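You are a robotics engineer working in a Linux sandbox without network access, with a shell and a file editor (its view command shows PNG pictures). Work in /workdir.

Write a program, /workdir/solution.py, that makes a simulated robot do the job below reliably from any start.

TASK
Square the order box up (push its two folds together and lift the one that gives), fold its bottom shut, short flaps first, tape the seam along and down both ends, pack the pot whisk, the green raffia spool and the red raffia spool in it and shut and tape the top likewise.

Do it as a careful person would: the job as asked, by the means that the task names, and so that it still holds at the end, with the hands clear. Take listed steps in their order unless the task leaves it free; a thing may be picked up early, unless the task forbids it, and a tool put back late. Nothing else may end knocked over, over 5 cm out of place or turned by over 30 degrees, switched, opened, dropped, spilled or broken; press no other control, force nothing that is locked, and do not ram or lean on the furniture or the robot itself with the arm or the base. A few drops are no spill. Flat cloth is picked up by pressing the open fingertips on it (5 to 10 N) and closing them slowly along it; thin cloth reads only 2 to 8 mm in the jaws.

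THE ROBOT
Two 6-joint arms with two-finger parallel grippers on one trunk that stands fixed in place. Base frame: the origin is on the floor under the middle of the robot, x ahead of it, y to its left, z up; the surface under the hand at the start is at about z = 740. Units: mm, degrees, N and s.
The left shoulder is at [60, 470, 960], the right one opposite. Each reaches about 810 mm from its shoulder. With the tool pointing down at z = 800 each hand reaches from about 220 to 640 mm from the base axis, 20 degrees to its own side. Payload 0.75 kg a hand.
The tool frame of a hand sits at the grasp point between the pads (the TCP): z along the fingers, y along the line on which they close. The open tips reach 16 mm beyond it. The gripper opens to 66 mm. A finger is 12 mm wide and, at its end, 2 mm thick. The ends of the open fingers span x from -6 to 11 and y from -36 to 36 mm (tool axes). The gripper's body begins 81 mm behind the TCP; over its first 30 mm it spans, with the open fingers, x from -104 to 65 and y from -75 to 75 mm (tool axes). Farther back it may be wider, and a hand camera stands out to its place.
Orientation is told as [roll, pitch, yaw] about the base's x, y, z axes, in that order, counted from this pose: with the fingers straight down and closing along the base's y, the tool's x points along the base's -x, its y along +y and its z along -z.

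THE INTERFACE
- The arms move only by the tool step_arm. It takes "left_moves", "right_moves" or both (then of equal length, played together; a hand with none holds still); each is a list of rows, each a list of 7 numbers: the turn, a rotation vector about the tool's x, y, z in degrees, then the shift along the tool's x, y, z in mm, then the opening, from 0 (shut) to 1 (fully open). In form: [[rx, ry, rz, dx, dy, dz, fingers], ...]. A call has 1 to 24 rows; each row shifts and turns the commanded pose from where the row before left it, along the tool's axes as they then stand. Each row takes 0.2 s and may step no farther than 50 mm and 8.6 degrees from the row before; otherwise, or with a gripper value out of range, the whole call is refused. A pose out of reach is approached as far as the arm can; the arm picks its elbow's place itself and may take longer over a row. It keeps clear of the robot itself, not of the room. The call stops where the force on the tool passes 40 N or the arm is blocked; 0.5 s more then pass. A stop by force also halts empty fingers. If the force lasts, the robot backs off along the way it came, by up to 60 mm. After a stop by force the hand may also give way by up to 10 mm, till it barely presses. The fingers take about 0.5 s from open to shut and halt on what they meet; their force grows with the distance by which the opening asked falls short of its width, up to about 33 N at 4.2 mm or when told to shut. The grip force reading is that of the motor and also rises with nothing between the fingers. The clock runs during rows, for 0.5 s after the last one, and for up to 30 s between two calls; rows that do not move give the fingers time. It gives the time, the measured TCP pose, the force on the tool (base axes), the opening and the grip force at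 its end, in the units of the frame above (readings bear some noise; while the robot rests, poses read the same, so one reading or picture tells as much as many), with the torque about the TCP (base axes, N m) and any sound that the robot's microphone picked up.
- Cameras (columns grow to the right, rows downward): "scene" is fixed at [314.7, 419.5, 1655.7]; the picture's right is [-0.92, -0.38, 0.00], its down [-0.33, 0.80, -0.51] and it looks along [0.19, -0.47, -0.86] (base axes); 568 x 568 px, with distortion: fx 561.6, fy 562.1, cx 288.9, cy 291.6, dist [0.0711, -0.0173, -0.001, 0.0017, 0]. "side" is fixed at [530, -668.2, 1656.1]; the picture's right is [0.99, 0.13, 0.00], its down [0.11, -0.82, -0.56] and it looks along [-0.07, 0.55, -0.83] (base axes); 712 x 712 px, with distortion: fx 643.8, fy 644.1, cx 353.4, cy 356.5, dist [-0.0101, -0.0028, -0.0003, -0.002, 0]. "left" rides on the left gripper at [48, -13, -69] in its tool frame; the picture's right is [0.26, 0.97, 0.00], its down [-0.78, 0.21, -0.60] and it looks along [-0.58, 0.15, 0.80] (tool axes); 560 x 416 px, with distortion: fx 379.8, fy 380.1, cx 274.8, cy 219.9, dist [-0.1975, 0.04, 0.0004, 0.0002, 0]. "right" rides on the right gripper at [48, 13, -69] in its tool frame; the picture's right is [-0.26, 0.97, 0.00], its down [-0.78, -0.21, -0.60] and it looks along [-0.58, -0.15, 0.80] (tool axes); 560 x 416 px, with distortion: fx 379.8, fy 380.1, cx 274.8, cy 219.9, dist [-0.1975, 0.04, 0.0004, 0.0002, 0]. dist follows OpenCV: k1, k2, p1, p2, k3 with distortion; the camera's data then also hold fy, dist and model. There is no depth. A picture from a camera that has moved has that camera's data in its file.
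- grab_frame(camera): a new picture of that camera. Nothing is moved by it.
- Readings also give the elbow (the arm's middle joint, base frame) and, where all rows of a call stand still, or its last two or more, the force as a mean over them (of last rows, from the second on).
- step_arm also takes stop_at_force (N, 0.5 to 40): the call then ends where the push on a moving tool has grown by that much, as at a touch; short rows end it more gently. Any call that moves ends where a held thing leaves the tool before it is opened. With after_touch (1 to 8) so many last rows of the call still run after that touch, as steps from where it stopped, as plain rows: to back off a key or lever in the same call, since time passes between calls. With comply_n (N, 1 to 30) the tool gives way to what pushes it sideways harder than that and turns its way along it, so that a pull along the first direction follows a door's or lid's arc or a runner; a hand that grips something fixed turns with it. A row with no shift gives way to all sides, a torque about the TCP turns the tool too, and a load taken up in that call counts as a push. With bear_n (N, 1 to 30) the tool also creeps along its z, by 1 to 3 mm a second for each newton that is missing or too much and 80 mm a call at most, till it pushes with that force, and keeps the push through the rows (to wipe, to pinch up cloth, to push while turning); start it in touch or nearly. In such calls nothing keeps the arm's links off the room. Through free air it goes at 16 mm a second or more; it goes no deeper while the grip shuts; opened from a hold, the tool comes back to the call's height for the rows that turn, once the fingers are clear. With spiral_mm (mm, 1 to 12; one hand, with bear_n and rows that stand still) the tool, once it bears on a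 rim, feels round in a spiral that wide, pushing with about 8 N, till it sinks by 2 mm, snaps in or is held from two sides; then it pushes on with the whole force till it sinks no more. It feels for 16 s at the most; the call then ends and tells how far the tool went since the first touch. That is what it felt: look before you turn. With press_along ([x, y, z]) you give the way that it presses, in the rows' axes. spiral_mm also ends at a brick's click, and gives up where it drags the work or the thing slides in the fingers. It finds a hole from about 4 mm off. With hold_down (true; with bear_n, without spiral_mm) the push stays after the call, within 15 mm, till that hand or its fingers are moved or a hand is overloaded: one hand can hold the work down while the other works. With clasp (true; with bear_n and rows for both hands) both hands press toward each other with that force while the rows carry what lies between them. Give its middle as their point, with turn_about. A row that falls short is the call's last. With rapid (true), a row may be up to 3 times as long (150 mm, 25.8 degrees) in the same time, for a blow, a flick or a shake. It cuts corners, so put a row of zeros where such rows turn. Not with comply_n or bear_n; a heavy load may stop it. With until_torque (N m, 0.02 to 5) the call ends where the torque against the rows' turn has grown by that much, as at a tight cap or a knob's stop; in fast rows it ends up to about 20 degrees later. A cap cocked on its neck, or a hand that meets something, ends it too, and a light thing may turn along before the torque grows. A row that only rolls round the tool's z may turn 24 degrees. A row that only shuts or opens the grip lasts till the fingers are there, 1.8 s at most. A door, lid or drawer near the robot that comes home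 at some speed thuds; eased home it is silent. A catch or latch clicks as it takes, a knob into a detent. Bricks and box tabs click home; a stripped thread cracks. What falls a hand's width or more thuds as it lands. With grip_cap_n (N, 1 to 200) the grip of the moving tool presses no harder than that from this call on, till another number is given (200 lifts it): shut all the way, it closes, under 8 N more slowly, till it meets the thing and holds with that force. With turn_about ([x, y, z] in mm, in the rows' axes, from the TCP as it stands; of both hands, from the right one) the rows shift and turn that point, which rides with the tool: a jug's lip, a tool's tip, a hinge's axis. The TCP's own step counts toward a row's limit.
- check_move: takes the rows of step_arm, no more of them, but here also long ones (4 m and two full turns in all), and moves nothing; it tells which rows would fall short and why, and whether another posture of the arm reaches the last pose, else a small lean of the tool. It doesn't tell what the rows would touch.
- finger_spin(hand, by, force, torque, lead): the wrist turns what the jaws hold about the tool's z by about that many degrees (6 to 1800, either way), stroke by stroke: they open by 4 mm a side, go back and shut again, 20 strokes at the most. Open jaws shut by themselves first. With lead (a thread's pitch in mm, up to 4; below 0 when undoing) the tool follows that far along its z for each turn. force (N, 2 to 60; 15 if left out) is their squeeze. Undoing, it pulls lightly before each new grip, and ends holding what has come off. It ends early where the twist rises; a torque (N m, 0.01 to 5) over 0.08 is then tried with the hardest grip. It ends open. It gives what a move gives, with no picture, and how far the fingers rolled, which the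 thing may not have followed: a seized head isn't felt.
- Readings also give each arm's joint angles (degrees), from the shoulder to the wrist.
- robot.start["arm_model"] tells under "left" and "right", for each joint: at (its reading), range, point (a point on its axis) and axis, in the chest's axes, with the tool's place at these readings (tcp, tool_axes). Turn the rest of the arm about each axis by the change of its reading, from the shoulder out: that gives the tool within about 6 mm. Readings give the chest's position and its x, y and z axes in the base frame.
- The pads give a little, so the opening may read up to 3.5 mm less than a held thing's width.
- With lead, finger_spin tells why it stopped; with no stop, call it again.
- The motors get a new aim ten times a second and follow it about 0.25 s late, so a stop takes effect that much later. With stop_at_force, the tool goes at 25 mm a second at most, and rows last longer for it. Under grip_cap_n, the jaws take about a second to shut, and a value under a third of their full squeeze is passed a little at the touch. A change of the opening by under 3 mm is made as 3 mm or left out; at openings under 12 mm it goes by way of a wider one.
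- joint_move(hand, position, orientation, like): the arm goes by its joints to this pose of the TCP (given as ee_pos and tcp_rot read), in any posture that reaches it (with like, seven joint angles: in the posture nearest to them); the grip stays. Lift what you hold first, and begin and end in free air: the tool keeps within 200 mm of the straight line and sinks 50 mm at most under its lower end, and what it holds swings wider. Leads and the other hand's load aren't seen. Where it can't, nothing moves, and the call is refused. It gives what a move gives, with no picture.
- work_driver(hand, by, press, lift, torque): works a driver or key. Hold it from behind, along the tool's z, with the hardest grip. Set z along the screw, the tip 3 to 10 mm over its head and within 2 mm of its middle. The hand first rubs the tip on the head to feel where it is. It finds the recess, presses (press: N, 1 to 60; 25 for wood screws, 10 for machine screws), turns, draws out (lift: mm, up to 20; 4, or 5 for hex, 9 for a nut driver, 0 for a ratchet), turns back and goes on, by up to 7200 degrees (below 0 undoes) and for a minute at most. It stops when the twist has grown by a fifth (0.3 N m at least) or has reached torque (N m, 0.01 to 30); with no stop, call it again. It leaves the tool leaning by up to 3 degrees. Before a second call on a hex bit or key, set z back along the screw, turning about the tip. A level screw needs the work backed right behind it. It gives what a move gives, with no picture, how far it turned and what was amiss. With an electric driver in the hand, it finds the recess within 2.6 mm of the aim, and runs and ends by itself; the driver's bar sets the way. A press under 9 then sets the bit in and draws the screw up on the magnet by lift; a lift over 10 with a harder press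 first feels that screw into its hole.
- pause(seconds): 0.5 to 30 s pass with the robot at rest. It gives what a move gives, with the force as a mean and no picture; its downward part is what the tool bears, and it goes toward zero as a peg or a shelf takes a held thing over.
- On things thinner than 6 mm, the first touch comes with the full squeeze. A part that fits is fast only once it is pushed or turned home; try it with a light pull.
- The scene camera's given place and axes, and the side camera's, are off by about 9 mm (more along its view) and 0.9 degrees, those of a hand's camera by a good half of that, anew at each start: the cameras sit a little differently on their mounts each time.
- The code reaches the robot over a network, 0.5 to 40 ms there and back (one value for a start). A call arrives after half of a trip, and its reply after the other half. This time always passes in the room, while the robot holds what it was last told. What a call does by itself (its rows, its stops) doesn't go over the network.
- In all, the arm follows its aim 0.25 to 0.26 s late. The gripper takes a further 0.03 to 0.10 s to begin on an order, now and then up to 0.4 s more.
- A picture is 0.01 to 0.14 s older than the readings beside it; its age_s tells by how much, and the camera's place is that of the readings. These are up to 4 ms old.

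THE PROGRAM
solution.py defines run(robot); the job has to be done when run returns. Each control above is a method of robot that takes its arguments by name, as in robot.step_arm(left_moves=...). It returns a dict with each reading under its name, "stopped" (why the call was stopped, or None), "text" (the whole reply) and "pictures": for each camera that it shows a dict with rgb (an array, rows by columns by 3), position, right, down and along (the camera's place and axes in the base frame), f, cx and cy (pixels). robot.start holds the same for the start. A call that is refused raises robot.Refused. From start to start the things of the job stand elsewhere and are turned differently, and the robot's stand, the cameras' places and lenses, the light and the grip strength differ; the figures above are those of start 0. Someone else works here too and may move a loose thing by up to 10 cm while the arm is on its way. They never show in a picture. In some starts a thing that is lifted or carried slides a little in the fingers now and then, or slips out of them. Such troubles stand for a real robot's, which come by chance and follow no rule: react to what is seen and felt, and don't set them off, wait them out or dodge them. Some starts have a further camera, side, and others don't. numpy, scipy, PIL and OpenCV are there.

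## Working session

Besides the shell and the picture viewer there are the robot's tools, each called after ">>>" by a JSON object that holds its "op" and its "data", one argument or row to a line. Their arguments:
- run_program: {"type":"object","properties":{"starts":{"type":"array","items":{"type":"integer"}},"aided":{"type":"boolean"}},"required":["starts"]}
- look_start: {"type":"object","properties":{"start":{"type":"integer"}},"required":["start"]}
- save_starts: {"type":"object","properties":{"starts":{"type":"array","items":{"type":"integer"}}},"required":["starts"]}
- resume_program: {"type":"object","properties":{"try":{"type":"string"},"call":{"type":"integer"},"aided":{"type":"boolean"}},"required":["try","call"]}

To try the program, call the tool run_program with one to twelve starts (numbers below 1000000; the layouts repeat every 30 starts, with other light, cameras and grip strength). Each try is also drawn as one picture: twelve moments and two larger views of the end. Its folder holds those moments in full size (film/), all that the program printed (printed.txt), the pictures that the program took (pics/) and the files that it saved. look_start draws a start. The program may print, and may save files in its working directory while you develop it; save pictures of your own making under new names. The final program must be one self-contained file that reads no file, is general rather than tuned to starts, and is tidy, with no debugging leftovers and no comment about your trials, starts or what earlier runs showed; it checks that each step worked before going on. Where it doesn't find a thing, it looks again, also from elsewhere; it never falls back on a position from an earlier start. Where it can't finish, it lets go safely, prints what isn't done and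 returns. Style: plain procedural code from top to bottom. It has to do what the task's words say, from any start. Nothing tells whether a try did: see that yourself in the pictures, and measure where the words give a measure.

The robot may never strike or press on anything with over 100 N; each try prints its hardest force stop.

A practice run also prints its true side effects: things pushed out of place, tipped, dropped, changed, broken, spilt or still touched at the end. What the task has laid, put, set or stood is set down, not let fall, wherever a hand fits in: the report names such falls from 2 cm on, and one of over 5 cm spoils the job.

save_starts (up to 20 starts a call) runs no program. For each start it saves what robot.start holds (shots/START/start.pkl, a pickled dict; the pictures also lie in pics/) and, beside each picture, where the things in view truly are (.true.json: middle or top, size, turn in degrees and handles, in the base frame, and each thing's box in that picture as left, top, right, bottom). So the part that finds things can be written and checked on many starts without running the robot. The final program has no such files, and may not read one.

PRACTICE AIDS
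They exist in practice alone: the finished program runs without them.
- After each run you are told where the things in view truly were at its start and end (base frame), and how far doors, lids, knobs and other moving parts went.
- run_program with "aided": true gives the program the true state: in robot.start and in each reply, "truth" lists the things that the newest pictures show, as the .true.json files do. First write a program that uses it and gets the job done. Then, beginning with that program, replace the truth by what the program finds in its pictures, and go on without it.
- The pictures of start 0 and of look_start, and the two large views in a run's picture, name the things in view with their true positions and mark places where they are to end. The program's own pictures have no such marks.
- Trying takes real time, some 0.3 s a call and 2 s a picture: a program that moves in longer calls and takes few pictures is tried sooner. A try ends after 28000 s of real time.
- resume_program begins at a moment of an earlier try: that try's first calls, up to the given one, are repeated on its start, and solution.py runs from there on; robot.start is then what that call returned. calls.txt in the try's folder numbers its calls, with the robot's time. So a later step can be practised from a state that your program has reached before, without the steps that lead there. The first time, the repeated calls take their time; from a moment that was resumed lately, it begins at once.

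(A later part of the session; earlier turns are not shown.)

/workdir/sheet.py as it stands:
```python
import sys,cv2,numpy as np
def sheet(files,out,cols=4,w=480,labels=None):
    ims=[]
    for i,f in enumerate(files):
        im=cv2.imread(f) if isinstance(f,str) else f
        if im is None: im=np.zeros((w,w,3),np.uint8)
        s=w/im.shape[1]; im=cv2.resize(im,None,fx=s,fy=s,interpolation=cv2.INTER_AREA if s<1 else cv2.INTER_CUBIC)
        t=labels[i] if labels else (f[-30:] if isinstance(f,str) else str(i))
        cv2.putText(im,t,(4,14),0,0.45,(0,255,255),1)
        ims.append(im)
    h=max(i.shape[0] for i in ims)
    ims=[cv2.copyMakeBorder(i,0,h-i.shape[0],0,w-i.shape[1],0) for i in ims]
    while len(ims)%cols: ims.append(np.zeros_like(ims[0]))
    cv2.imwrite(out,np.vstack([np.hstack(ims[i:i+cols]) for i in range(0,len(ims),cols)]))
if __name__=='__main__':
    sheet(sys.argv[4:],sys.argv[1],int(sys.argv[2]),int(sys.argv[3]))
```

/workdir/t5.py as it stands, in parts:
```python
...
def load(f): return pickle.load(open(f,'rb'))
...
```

>>> {"op": "run_program", "data": {
  "starts": [7,3,5,10,18,23,27,14],
  "aided": true
}}

```text
start 7: the program ran to its end; ended at 62 s after 40 calls; force stops 0; side effects: none; picture: runs/050_start7/film.png
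truly, at the start (base frame, mm): order box middle [418.0, -122.0, 742.0], turned -85.0 degrees; pot whisk middle [418.0, 147.0, 764.0], turned 85.0 degrees; order box inside top [364.0, -126.0, 818.0], turned -85.0 degrees; green raffia spool middle [327.0, 262.0, 768.0], turned 8.0 degrees; red raffia spool middle [539.0, 269.0, 768.0], turned 23.0 degrees; order box front bottom flap middle [320.0, -130.0, 742.0], turned to 0.0 degrees (shut 90.0, open 0.0); order box left bottom flap middle [318.0, -67.0, 748.0], turned to 0.0 degrees (shut 90.0, open 0.0); order box left wall middle [413.0, -59.0, 748.0], turned to 2.0 degrees (shut 90.0, open 0.0); order box back bottom flap middle [332.0, -279.0, 751.0], turned to 0.0 degrees (shut 90.0, open 0.0); order box back wall middle [430.0, -271.0, 751.0], turned to 178.0 degrees (shut 90.0, open 0.0); order box left top flap middle [507.0, -51.0, 748.0], turned to 0.0 degrees (shut 90.0, open 0.0); order box front top flap middle [517.0, -113.0, 742.0], turned to 0.0 degrees (shut 90.0, open 0.0); order box right bottom flap middle [341.0, -341.0, 744.0], turned to -0.0 degrees (shut 90.0, open 0.0); order box right wall middle [436.0, -334.0, 744.0], turned to 2.0 degrees (shut 90.0, open 0.0); order box back top flap middle [529.0, -263.0, 751.0], turned to 0.0 degrees (shut 90.0, open 0.0); order box right top flap middle [530.0, -326.0, 744.0], turned to -0.0 degrees (shut 90.0, open 0.0)
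truly, at the end (base frame, mm): order box middle [418.0, -122.0, 742.0], turned -85.0 degrees; pot whisk middle [418.0, 147.0, 764.0], turned 85.0 degrees; order box inside top [364.0, -126.0, 818.0], turned -85.0 degrees; green raffia spool middle [327.0, 262.0, 768.0], turned 8.0 degrees; red raffia spool middle [539.0, 269.0, 768.0], turned 23.0 degrees; order box right bottom flap middle [341.0, -341.0, 744.0], turned to -0.0 degrees (shut 90.0, open 0.0); order box back bottom flap middle [332.0, -279.0, 751.0], turned to 0.0 degrees (shut 90.0, open 0.0); order box right wall middle [436.0, -334.0, 744.0], turned to 2.0 degrees (shut 90.0, open 0.0); red tape gun middle [460.0, -536.0, 769.0], turned 4.0 degrees; order box back wall middle [430.0, -271.0, 751.0], turned to 178.0 degrees (shut 90.0, open 0.0)
truly, parts that move: order box front bottom flap turns from 90 (shut) to 0 (open) degrees: 0 at the start, 0 to 0 on the way, 0 at the end; order box left bottom flap turns from 90 (shut) to 0 (open) degrees: 0 at the start, 0 to 0 on the way, 0 at the end; order box left wall turns from 90 (shut) to 0 (open) degrees: 2 at the start, 2 to 2 on the way, 2 at the end; order box back bottom flap turns from 90 (shut) to 0 (open) degrees: 0 at the start, 0 to 0 on the way, 0 at the end; order box back wall turns from 90 (shut) to 0 (open) degrees: 178 at the start, 178 to 178 on the way, 178 at the end; order box left top flap turns from 90 (shut) to 0 (open) degrees: 0 at the start, 0 to 0 on the way, 0 at the end; order box front top flap turns from 90 (shut) to 0 (open) degrees: 0 at the start, 0 to 0 on the way, 0 at the end; order box right bottom flap turns from 90 (shut) to 0 (open) degrees: -0 at the start, -0 to -0 on the way, -0 at the end

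start 3: the program ran to its end; ended at 58 s after 39 calls; force stops 0; side effects: none; picture: runs/050_start3/film.png
truly, at the start (base frame, mm): order box middle [455.0, -102.0, 742.0], turned -116.0 degrees; pot whisk middle [297.0, 252.0, 764.0], turned -175.0 degrees; order box inside top [405.0, -78.0, 818.0], turned -116.0 degrees; green raffia spool middle [457.0, 136.0, 768.0], turned 3.0 degrees; red raffia spool middle [433.0, 234.0, 768.0], turned 152.0 degrees; order box back bottom flap middle [301.0, -194.0, 751.0], turned to 0.0 degrees (shut 90.0, open 0.0); order box front bottom flap middle [365.0, -59.0, 742.0], turned to 0.0 degrees (shut 90.0, open 0.0); order box right bottom flap middle [277.0, -253.0, 744.0], turned to -0.0 degrees (shut 90.0, open 0.0); order box left bottom flap middle [396.0, -4.0, 748.0], turned to 0.0 degrees (shut 90.0, open 0.0); order box back wall middle [390.0, -237.0, 751.0], turned to 178.0 degrees (shut 90.0, open 0.0); order box right wall middle [363.0, -294.0, 744.0], turned to 2.0 degrees (shut 90.0, open 0.0); order box left wall middle [482.0, -45.0, 748.0], turned to 2.0 degrees (shut 90.0, open 0.0); order box back top flap middle [479.0, -280.0, 751.0], turned to 0.0 degrees (shut 90.0, open 0.0); order box front top flap middle [544.0, -145.0, 742.0], turned to 0.0 degrees (shut 90.0, open 0.0); leaflet middle [732.0, 20.0, 873.0], turned -90.0 degrees; order box left top flap middle [567.0, -87.0, 748.0], turned to 0.0 degrees (shut 90.0, open 0.0)
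truly, at the end (base frame, mm): order box middle [455.0, -102.0, 742.0], turned -116.0 degrees; pot whisk middle [297.0, 252.0, 764.0], turned -175.0 degrees; order box inside top [405.0, -78.0, 818.0], turned -116.0 degrees; green raffia spool middle [457.0, 136.0, 768.0], turned 3.0 degrees; red raffia spool middle [433.0, 234.0, 768.0], turned 152.0 degrees; order box right bottom flap middle [277.0, -253.0, 744.0], turned to -0.0 degrees (shut 90.0, open 0.0); order box right wall middle [363.0, -294.0, 744.0], turned to 2.0 degrees (shut 90.0, open 0.0); order box back bottom flap middle [301.0, -194.0, 751.0], turned to 0.0 degrees (shut 90.0, open 0.0); order box back wall middle [390.0, -237.0, 751.0], turned to 178.0 degrees (shut 90.0, open 0.0); order box right top flap middle [448.0, -335.0, 744.0], turned to -0.0 degrees (shut 90.0, open 0.0); red tape gun middle [501.0, -443.0, 769.0], turned 6.0 degrees; order box back top flap middle [479.0, -280.0, 751.0], turned to 0.0 degrees (shut 90.0, open 0.0)
truly, parts that move: order box back bottom flap turns from 90 (shut) to 0 (open) degrees: 0 at the start, 0 to 0 on the way, 0 at the end; order box front bottom flap turns from 90 (shut) to 0 (open) degrees: 0 at the start, 0 to 0 on the way, 0 at the end; order box right bottom flap turns from 90 (shut) to 0 (open) degrees: -0 at the start, -0 to -0 on the way, -0 at the end; order box left bottom flap turns from 90 (shut) to 0 (open) degrees: 0 at the start, 0 to 0 on the way, 0 at the end; order box back wall turns from 90 (shut) to 0 (open) degrees: 178 at the start, 178 to 178 on the way, 178 at the end; order box right wall turns from 90 (shut) to 0 (open) degrees: 2 at the start, 2 to 2 on the way, 2 at the end; order box left wall turns from 90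 (shut) to 0 (open) degrees: 2 at the start, 2 to 2 on the way, 2 at the end; order box back top flap turns from 90 (shut) to 0 (open) degrees: 0 at the start, 0 to 0 on the way, 0 at the end

start 5: the program ran to its end; ended at 66 s after 41 calls; force stops 0; side effects: none; picture: runs/050_start5/film.png
truly, at the start (base frame, mm): order box middle [548.0, -264.0, 742.0], turned -86.0 degrees; pot whisk middle [374.0, 50.0, 764.0], turned 25.0 degrees; order box inside top [493.0, -267.0, 818.0], turned -86.0 degrees; green raffia spool middle [505.0, 148.0, 768.0], turned -73.0 degrees; red raffia spool middle [501.0, 16.0, 768.0], turned 127.0 degrees; order box front bottom flap middle [449.0, -270.0, 742.0], turned to 0.0 degrees (shut 90.0, open 0.0); order box left bottom flap middle [449.0, -208.0, 748.0], turned to 0.0 degrees (shut 90.0, open 0.0); order box back bottom flap middle [459.0, -420.0, 751.0], turned to 0.0 degrees (shut 90.0, open 0.0); order box left wall middle [543.0, -201.0, 748.0], turned to 2.0 degrees (shut 90.0, open 0.0); order box back wall middle [558.0, -413.0, 751.0], turned to 178.0 degrees (shut 90.0, open 0.0); order box right bottom flap middle [467.0, -482.0, 744.0], turned to -0.0 degrees (shut 90.0, open 0.0); order box front top flap middle [646.0, -257.0, 742.0], turned to 0.0 degrees (shut 90.0, open 0.0); order box left top flap middle [638.0, -195.0, 748.0], turned to 0.0 degrees (shut 90.0, open 0.0); order box back top flap middle [656.0, -407.0, 751.0], turned to 0.0 degrees (shut 90.0, open 0.0); red tape gun middle [532.0, -633.0, 769.0], turned 34.0 degrees
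truly, at the end (base frame, mm): order box middle [548.0, -264.0, 742.0], turned -86.0 degrees; pot whisk middle [374.0, 50.0, 764.0], turned 25.0 degrees; order box inside top [493.0, -267.0, 818.0], turned -86.0 degrees; green raffia spool middle [505.0, 148.0, 768.0], turned -73.0 degrees; red raffia spool middle [501.0, 16.0, 768.0], turned 127.0 degrees; order box back bottom flap middle [459.0, -420.0, 751.0], turned to 0.0 degrees (shut 90.0, open 0.0); order box right bottom flap middle [467.0, -482.0, 744.0], turned to -0.0 degrees (shut 90.0, open 0.0); order box front bottom flap middle [449.0, -270.0, 742.0], turned to 0.0 degrees (shut 90.0, open 0.0)
truly, parts that move: order box front bottom flap turns from 90 (shut) to 0 (open) degrees: 0 at the start, 0 to 0 on the way, 0 at the end; order box left bottom flap turns from 90 (shut) to 0 (open) degrees: 0 at the start, 0 to 0 on the way, 0 at the end; order box back bottom flap turns from 90 (shut) to 0 (open) degrees: 0 at the start, 0 to 0 on the way, 0 at the end; order box left wall turns from 90 (shut) to 0 (open) degrees: 2 at the start, 2 to 2 on the way, 2 at the end; order box back wall turns from 90 (shut) to 0 (open) degrees: 178 at the start, 178 to 178 on the way, 178 at the end; order box right bottom flap turns from 90 (shut) to 0 (open) degrees: -0 at the start, -0 to -0 on the way, -0 at the end; order box front top flap turns from 90 (shut) to 0 (open) degrees: 0 at the start, 0 to 0 on the way, 0 at the end; order box left top flap turns from 90 (shut) to 0 (open) degrees: 0 at the start, 0 to 0 on the way, 0 at the end

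start 10: the program ran to its end; ended at 70 s after 40 calls; force stops 0; side effects: none; picture: runs/050_start10/film.png
truly, at the start (base frame, mm): order box middle [475.0, -135.0, 742.0], turned -90.0 degrees; pot whisk middle [382.0, 158.0, 764.0], turned 151.0 degrees; order box inside top [420.0, -135.0, 818.0], turned -90.0 degrees; green raffia spool middle [630.0, 189.0, 768.0], turned -151.0 degrees; red raffia spool middle [559.0, 273.0, 768.0], turned -26.0 degrees; order box left bottom flap middle [380.0, -72.0, 748.0], turned to 0.0 degrees (shut 90.0, open 0.0); order box front bottom flap middle [376.0, -135.0, 742.0], turned to 0.0 degrees (shut 90.0, open 0.0); order box left wall middle [475.0, -72.0, 748.0], turned to 2.0 degrees (shut 90.0, open 0.0); order box back bottom flap middle [376.0, -285.0, 751.0], turned to 0.0 degrees (shut 90.0, open 0.0); order box back wall middle [475.0, -285.0, 751.0], turned to 178.0 degrees (shut 90.0, open 0.0); order box left top flap middle [570.0, -72.0, 748.0], turned to 0.0 degrees (shut 90.0, open 0.0); order box front top flap middle [574.0, -135.0, 742.0], turned to 0.0 degrees (shut 90.0, open 0.0); order box right bottom flap middle [380.0, -348.0, 744.0], turned to -0.0 degrees (shut 90.0, open 0.0); order box right wall middle [475.0, -348.0, 744.0], turned to 2.0 degrees (shut 90.0, open 0.0); order box back top flap middle [574.0, -285.0, 751.0], turned to 0.0 degrees (shut 90.0, open 0.0); order box right top flap middle [570.0, -348.0, 744.0], turned to -0.0 degrees (shut 90.0, open 0.0)
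truly, at the end (base frame, mm): order box middle [475.0, -135.0, 742.0], turned -90.0 degrees; pot whisk middle [382.0, 158.0, 764.0], turned 151.0 degrees; order box inside top [420.0, -135.0, 818.0], turned -90.0 degrees; green raffia spool middle [630.0, 189.0, 768.0], turned -151.0 degrees; red raffia spool middle [559.0, 273.0, 768.0], turned -26.0 degrees; order box right bottom flap middle [380.0, -348.0, 744.0], turned to -0.0 degrees (shut 90.0, open 0.0); order box back bottom flap middle [376.0, -285.0, 751.0], turned to 0.0 degrees (shut 90.0, open 0.0); order box right wall middle [475.0, -348.0, 744.0], turned to 2.0 degrees (shut 90.0, open 0.0); order box back wall middle [475.0, -285.0, 751.0], turned to 178.0 degrees (shut 90.0, open 0.0)
truly, parts that move: order box left bottom flap turns from 90 (shut) to 0 (open) degrees: 0 at the start, 0 to 0 on the way, 0 at the end; order box front bottom flap turns from 90 (shut) to 0 (open) degrees: 0 at the start, 0 to 0 on the way, 0 at the end; order box left wall turns from 90 (shut) to 0 (open) degrees: 2 at the start, 2 to 2 on the way, 2 at the end; order box back bottom flap turns from 90 (shut) to 0 (open) degrees: 0 at the start, 0 to 0 on the way, 0 at the end; order box back wall turns from 90 (shut) to 0 (open) degrees: 178 at the start, 178 to 178 on the way, 178 at the end; order box left top flap turns from 90 (shut) to 0 (open) degrees: 0 at the start, 0 to 0 on the way, 0 at the end; order box front top flap turns from 90 (shut) to 0 (open) degrees: 0 at the start, 0 to 0 on the way, 0 at the end; order box right bottom flap turns from 90 (shut) to 0 (open) degrees: -0 at the start, -0 to -0 on the way, -0 at the end

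start 18: the program ran to its end; ended at 63 s after 40 calls; force stops 0; side effects: none; picture: runs/050_start18/film.png
truly, at the start (base frame, mm): order box middle [436.0, -108.0, 742.0], turned -62.0 degrees; pot whisk middle [463.0, 170.0, 764.0], turned -97.0 degrees; order box inside top [387.0, -134.0, 818.0], turned -62.0 degrees; green raffia spool middle [468.0, 328.0, 768.0], turned 128.0 degrees; red raffia spool middle [677.0, 214.0, 768.0], turned -115.0 degrees; order box left bottom flap middle [323.0, -97.0, 748.0], turned to 0.0 degrees (shut 90.0, open 0.0); order box left wall middle [407.0, -53.0, 748.0], turned to 2.0 degrees (shut 90.0, open 0.0); order box front bottom flap middle [348.0, -154.0, 742.0], turned to 0.0 degrees (shut 90.0, open 0.0); order box left top flap middle [491.0, -9.0, 748.0], turned to 0.0 degrees (shut 90.0, open 0.0); order box front top flap middle [523.0, -62.0, 742.0], turned to 0.0 degrees (shut 90.0, open 0.0); order box back bottom flap middle [418.0, -287.0, 751.0], turned to 0.0 degrees (shut 90.0, open 0.0); order box back wall middle [505.0, -241.0, 751.0], turned to 178.0 degrees (shut 90.0, open 0.0); order box back top flap middle [593.0, -195.0, 751.0], turned to 0.0 degrees (shut 90.0, open 0.0); order box right bottom flap middle [451.0, -341.0, 744.0], turned to -0.0 degrees (shut 90.0, open 0.0); order box right top flap middle [619.0, -252.0, 744.0], turned to -0.0 degrees (shut 90.0, open 0.0)
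truly, at the end (base frame, mm): pot whisk middle [463.0, 170.0, 764.0], turned -97.0 degrees; order box inside top [387.0, -134.0, 818.0], turned -62.0 degrees; green raffia spool middle [468.0, 328.0, 768.0], turned 128.0 degrees; red raffia spool middle [677.0, 214.0, 768.0], turned -115.0 degrees; order box back bottom flap middle [418.0, -287.0, 751.0], turned to 0.0 degrees (shut 90.0, open 0.0); order box right bottom flap middle [451.0, -341.0, 744.0], turned to -0.0 degrees (shut 90.0, open 0.0); red tape gun middle [501.0, -464.0, 769.0], turned 14.0 degrees
truly, parts that move: order box left bottom flap turns from 90 (shut) to 0 (open) degrees: 0 at the start, 0 to 0 on the way, 0 at the end; order box left wall turns from 90 (shut) to 0 (open) degrees: 2 at the start, 2 to 2 on the way, 2 at the end; order box front bottom flap turns from 90 (shut) to 0 (open) degrees: 0 at the start, 0 to 0 on the way, 0 at the end; order box left top flap turns from 90 (shut) to 0 (open) degrees: 0 at the start, 0 to 0 on the way, 0 at the end; order box front top flap turns from 90 (shut) to 0 (open) degrees: 0 at the start, 0 to 0 on the way, 0 at the end; order box back bottom flap turns from 90 (shut) to 0 (open) degrees: 0 at the start, 0 to 0 on the way, 0 at the end; order box back wall turns from 90 (shut) to 0 (open) degrees: 178 at the start, 178 to 178 on the way, 178 at the end; order box back top flap turns from 90 (shut) to 0 (open) degrees: 0 at the start, 0 to 0 on the way, 0 at the end

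start 23: the program ran to its end; ended at 61 s after 39 calls; force stops 0; side effects: none; picture: runs/050_start23/film.png
truly, at the start (base frame, mm): order box middle [395.0, -129.0, 742.0], turned -94.0 degrees; pot whisk middle [461.0, 111.0, 764.0], turned 104.0 degrees; order box inside top [341.0, -125.0, 818.0], turned -94.0 degrees; green raffia spool middle [391.0, 274.0, 768.0], turned -95.0 degrees; red raffia spool middle [310.0, 290.0, 768.0], turned 78.0 degrees; order box left bottom flap middle [305.0, -60.0, 748.0], turned to 0.0 degrees (shut 90.0, open 0.0); order box front bottom flap middle [297.0, -122.0, 742.0], turned to 0.0 degrees (shut 90.0, open 0.0); order box left wall middle [400.0, -67.0, 748.0], turned to 2.0 degrees (shut 90.0, open 0.0); order box back bottom flap middle [286.0, -272.0, 751.0], turned to 0.0 degrees (shut 90.0, open 0.0); order box left top flap middle [495.0, -74.0, 748.0], turned to 0.0 degrees (shut 90.0, open 0.0); order box back wall middle [384.0, -279.0, 751.0], turned to 178.0 degrees (shut 90.0, open 0.0); order box front top flap middle [494.0, -137.0, 742.0], turned to 0.0 degrees (shut 90.0, open 0.0); order box back top flap middle [483.0, -286.0, 751.0], turned to 0.0 degrees (shut 90.0, open 0.0); order box right bottom flap middle [285.0, -334.0, 744.0], turned to -0.0 degrees (shut 90.0, open 0.0); order box right wall middle [380.0, -342.0, 744.0], turned to 2.0 degrees (shut 90.0, open 0.0); order box right top flap middle [474.0, -348.0, 744.0], turned to -0.0 degrees (shut 90.0, open 0.0)
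truly, at the end (base frame, mm): order box middle [395.0, -129.0, 742.0], turned -94.0 degrees; pot whisk middle [461.0, 111.0, 764.0], turned 104.0 degrees; order box inside top [341.0, -125.0, 818.0], turned -94.0 degrees; green raffia spool middle [391.0, 274.0, 768.0], turned -95.0 degrees; red raffia spool middle [310.0, 290.0, 768.0], turned 78.0 degrees; order box right bottom flap middle [285.0, -334.0, 744.0], turned to -0.0 degrees (shut 90.0, open 0.0); order box back bottom flap middle [286.0, -272.0, 751.0], turned to 0.0 degrees (shut 90.0, open 0.0); order box right wall middle [380.0, -342.0, 744.0], turned to 2.0 degrees (shut 90.0, open 0.0); order box back wall middle [384.0, -279.0, 751.0], turned to 178.0 degrees (shut 90.0, open 0.0); order box right top flap middle [474.0, -348.0, 744.0], turned to -0.0 degrees (shut 90.0, open 0.0); order box back top flap middle [483.0, -286.0, 751.0], turned to 0.0 degrees (shut 90.0, open 0.0)
truly, parts that move: order box left bottom flap turns from 90 (shut) to 0 (open) degrees: 0 at the start, 0 to 0 on the way, 0 at the end; order box front bottom flap turns from 90 (shut) to 0 (open) degrees: 0 at the start, 0 to 0 on the way, 0 at the end; order box left wall turns from 90 (shut) to 0 (open) degrees: 2 at the start, 2 to 2 on the way, 2 at the end; order box back bottom flap turns from 90 (shut) to 0 (open) degrees: 0 at the start, 0 to 0 on the way, 0 at the end; order box left top flap turns from 90 (shut) to 0 (open) degrees: 0 at the start, 0 to 0 on the way, 0 at the end; order box back wall turns from 90 (shut) to 0 (open) degrees: 178 at the start, 178 to 178 on the way, 178 at the end; order box front top flap turns from 90 (shut) to 0 (open) degrees: 0 at the start, 0 to 0 on the way, 0 at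 the end; order box back top flap turns from 90 (shut) to 0 (open) degrees: 0 at the start, 0 to 0 on the way, 0 at the end

start 27: the program ran to its end; ended at 69 s after 41 calls; force stops 0; side effects: none; picture: runs/050_start27/film.png
truly, at the start (base frame, mm): order box middle [475.0, -185.0, 742.0], turned -90.0 degrees; pot whisk middle [493.0, 30.0, 764.0], turned -90.0 degrees; order box inside top [420.0, -185.0, 818.0], turned -90.0 degrees; green raffia spool middle [375.0, 186.0, 768.0], turned -164.0 degrees; red raffia spool middle [587.0, 119.0, 768.0], turned -177.0 degrees; order box back wall middle [475.0, -335.0, 751.0], turned to 178.0 degrees (shut 90.0, open 0.0); order box back bottom flap middle [376.0, -335.0, 751.0], turned to 0.0 degrees (shut 90.0, open 0.0); order box front bottom flap middle [376.0, -185.0, 742.0], turned to 0.0 degrees (shut 90.0, open 0.0); order box back top flap middle [574.0, -335.0, 751.0], turned to 0.0 degrees (shut 90.0, open 0.0); order box left wall middle [475.0, -122.0, 748.0], turned to 2.0 degrees (shut 90.0, open 0.0); order box front top flap middle [574.0, -185.0, 742.0], turned to 0.0 degrees (shut 90.0, open 0.0); order box left bottom flap middle [380.0, -122.0, 748.0], turned to 0.0 degrees (shut 90.0, open 0.0); order box left top flap middle [570.0, -122.0, 748.0], turned to 0.0 degrees (shut 90.0, open 0.0); red tape gun middle [499.0, -601.0, 769.0], turned 10.0 degrees
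truly, at the end (base frame, mm): order box middle [475.0, -185.0, 742.0], turned -90.0 degrees; pot whisk middle [493.0, 30.0, 764.0], turned -90.0 degrees; order box inside top [420.0, -185.0, 818.0], turned -90.0 degrees; green raffia spool middle [375.0, 186.0, 768.0], turned -164.0 degrees; red raffia spool middle [587.0, 119.0, 768.0], turned -177.0 degrees; order box back bottom flap middle [376.0, -335.0, 751.0], turned to 0.0 degrees (shut 90.0, open 0.0); order box back wall middle [475.0, -335.0, 751.0], turned to 178.0 degrees (shut 90.0, open 0.0); order box front bottom flap middle [376.0, -185.0, 742.0], turned to 0.0 degrees (shut 90.0, open 0.0)
truly, parts that move: order box back wall turns from 90 (shut) to 0 (open) degrees: 178 at the start, 178 to 178 on the way, 178 at the end; order box back bottom flap turns from 90 (shut) to 0 (open) degrees: 0 at the start, 0 to 0 on the way, 0 at the end; order box front bottom flap turns from 90 (shut) to 0 (open) degrees: 0 at the start, 0 to 0 on the way, 0 at the end; order box back top flap turns from 90 (shut) to 0 (open) degrees: 0 at the start, 0 to 0 on the way, 0 at the end; order box left wall turns from 90 (shut) to 0 (open) degrees: 2 at the start, 2 to 2 on the way, 2 at the end; order box front top flap turns from 90 (shut) to 0 (open) degrees: 0 at the start, 0 to 0 on the way, 0 at the end; order box left bottom flap turns from 90 (shut) to 0 (open) degrees: 0 at the start, 0 to 0 on the way, 0 at the end; order box left top flap turns from 90 (shut) to 0 (open) degrees: 0 at the start, 0 to 0 on the way, 0 at the end

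start 14: the program ran to its end; ended at 56 s after 39 calls; force stops 0; side effects: none; picture: runs/050_start14/film.png
truly, at the start (base frame, mm): order box middle [435.0, -99.0, 742.0], turned -72.0 degrees; pot whisk middle [460.0, 154.0, 764.0], turned 104.0 degrees; order box inside top [383.0, -116.0, 818.0], turned -72.0 degrees; green raffia spool middle [552.0, 282.0, 768.0], turned -25.0 degrees; red raffia spool middle [416.0, 258.0, 768.0], turned -125.0 degrees; order box left bottom flap middle [325.0, -69.0, 748.0], turned to 0.0 degrees (shut 90.0, open 0.0); order box front bottom flap middle [341.0, -130.0, 742.0], turned to 0.0 degrees (shut 90.0, open 0.0); order box left wall middle [415.0, -39.0, 748.0], turned to 2.0 degrees (shut 90.0, open 0.0); order box back bottom flap middle [388.0, -272.0, 751.0], turned to 0.0 degrees (shut 90.0, open 0.0); order box left top flap middle [505.0, -10.0, 748.0], turned to 0.0 degrees (shut 90.0, open 0.0); order box back wall middle [482.0, -241.0, 751.0], turned to 178.0 degrees (shut 90.0, open 0.0); order box front top flap middle [529.0, -68.0, 742.0], turned to 0.0 degrees (shut 90.0, open 0.0); order box right bottom flap middle [412.0, -331.0, 744.0], turned to -0.0 degrees (shut 90.0, open 0.0); order box right wall middle [502.0, -301.0, 744.0], turned to 2.0 degrees (shut 90.0, open 0.0); order box back top flap middle [576.0, -210.0, 751.0], turned to 0.0 degrees (shut 90.0, open 0.0); leaflet middle [753.0, 146.0, 873.0], turned -79.0 degrees
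truly, at the end (base frame, mm): order box middle [435.0, -99.0, 742.0], turned -72.0 degrees; pot whisk middle [460.0, 154.0, 764.0], turned 104.0 degrees; order box inside top [383.0, -116.0, 818.0], turned -72.0 degrees; green raffia spool middle [552.0, 282.0, 768.0], turned -25.0 degrees; red raffia spool middle [416.0, 258.0, 768.0], turned -125.0 degrees; red tape gun middle [430.0, -519.0, 769.0], turned -2.0 degrees; order box right bottom flap middle [412.0, -331.0, 744.0], turned to -0.0 degrees (shut 90.0, open 0.0); order box back bottom flap middle [388.0, -272.0, 751.0], turned to 0.0 degrees (shut 90.0, open 0.0)
truly, parts that move: order box left bottom flap turns from 90 (shut) to 0 (open) degrees: 0 at the start, 0 to 0 on the way, 0 at the end; order box front bottom flap turns from 90 (shut) to 0 (open) degrees: 0 at the start, 0 to 0 on the way, 0 at the end; order box left wall turns from 90 (shut) to 0 (open) degrees: 2 at the start, 2 to 2 on the way, 2 at the end; order box back bottom flap turns from 90 (shut) to 0 (open) degrees: 0 at the start, 0 to 0 on the way, 0 at the end; order box left top flap turns from 90 (shut) to 0 (open) degrees: 0 at the start, 0 to 0 on the way, 0 at the end; order box back wall turns from 90 (shut) to 0 (open) degrees: 178 at the start, 178 to 178 on the way, 178 at the end; order box front top flap turns from 90 (shut) to 0 (open) degrees: 0 at the start, 0 to 0 on the way, 0 at the end; order box right bottom flap turns from 90 (shut) to 0 (open) degrees: -0 at the start, -0 to -0 on the way, -0 at the end
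```

```bash
cd /workdir; grep -h "stopped" runs/050*/log.txt | cut -c1-200; python3 - <<'E'
import cv2,glob,pickle
from sheet import sheet
ims=[]
for s in (7,5,23):
    for f in sorted(glob.glob('runs/050_start%d/data/*.pkl'%s)):
        d=pickle.load(open(f,'rb'))
        if d['name'] in('left','right'): ims.append(d['cam']['rgb'][...,::-1].copy())
sheet(ims,'v/a.png',7,240)
E
```

```text
(no output)
```

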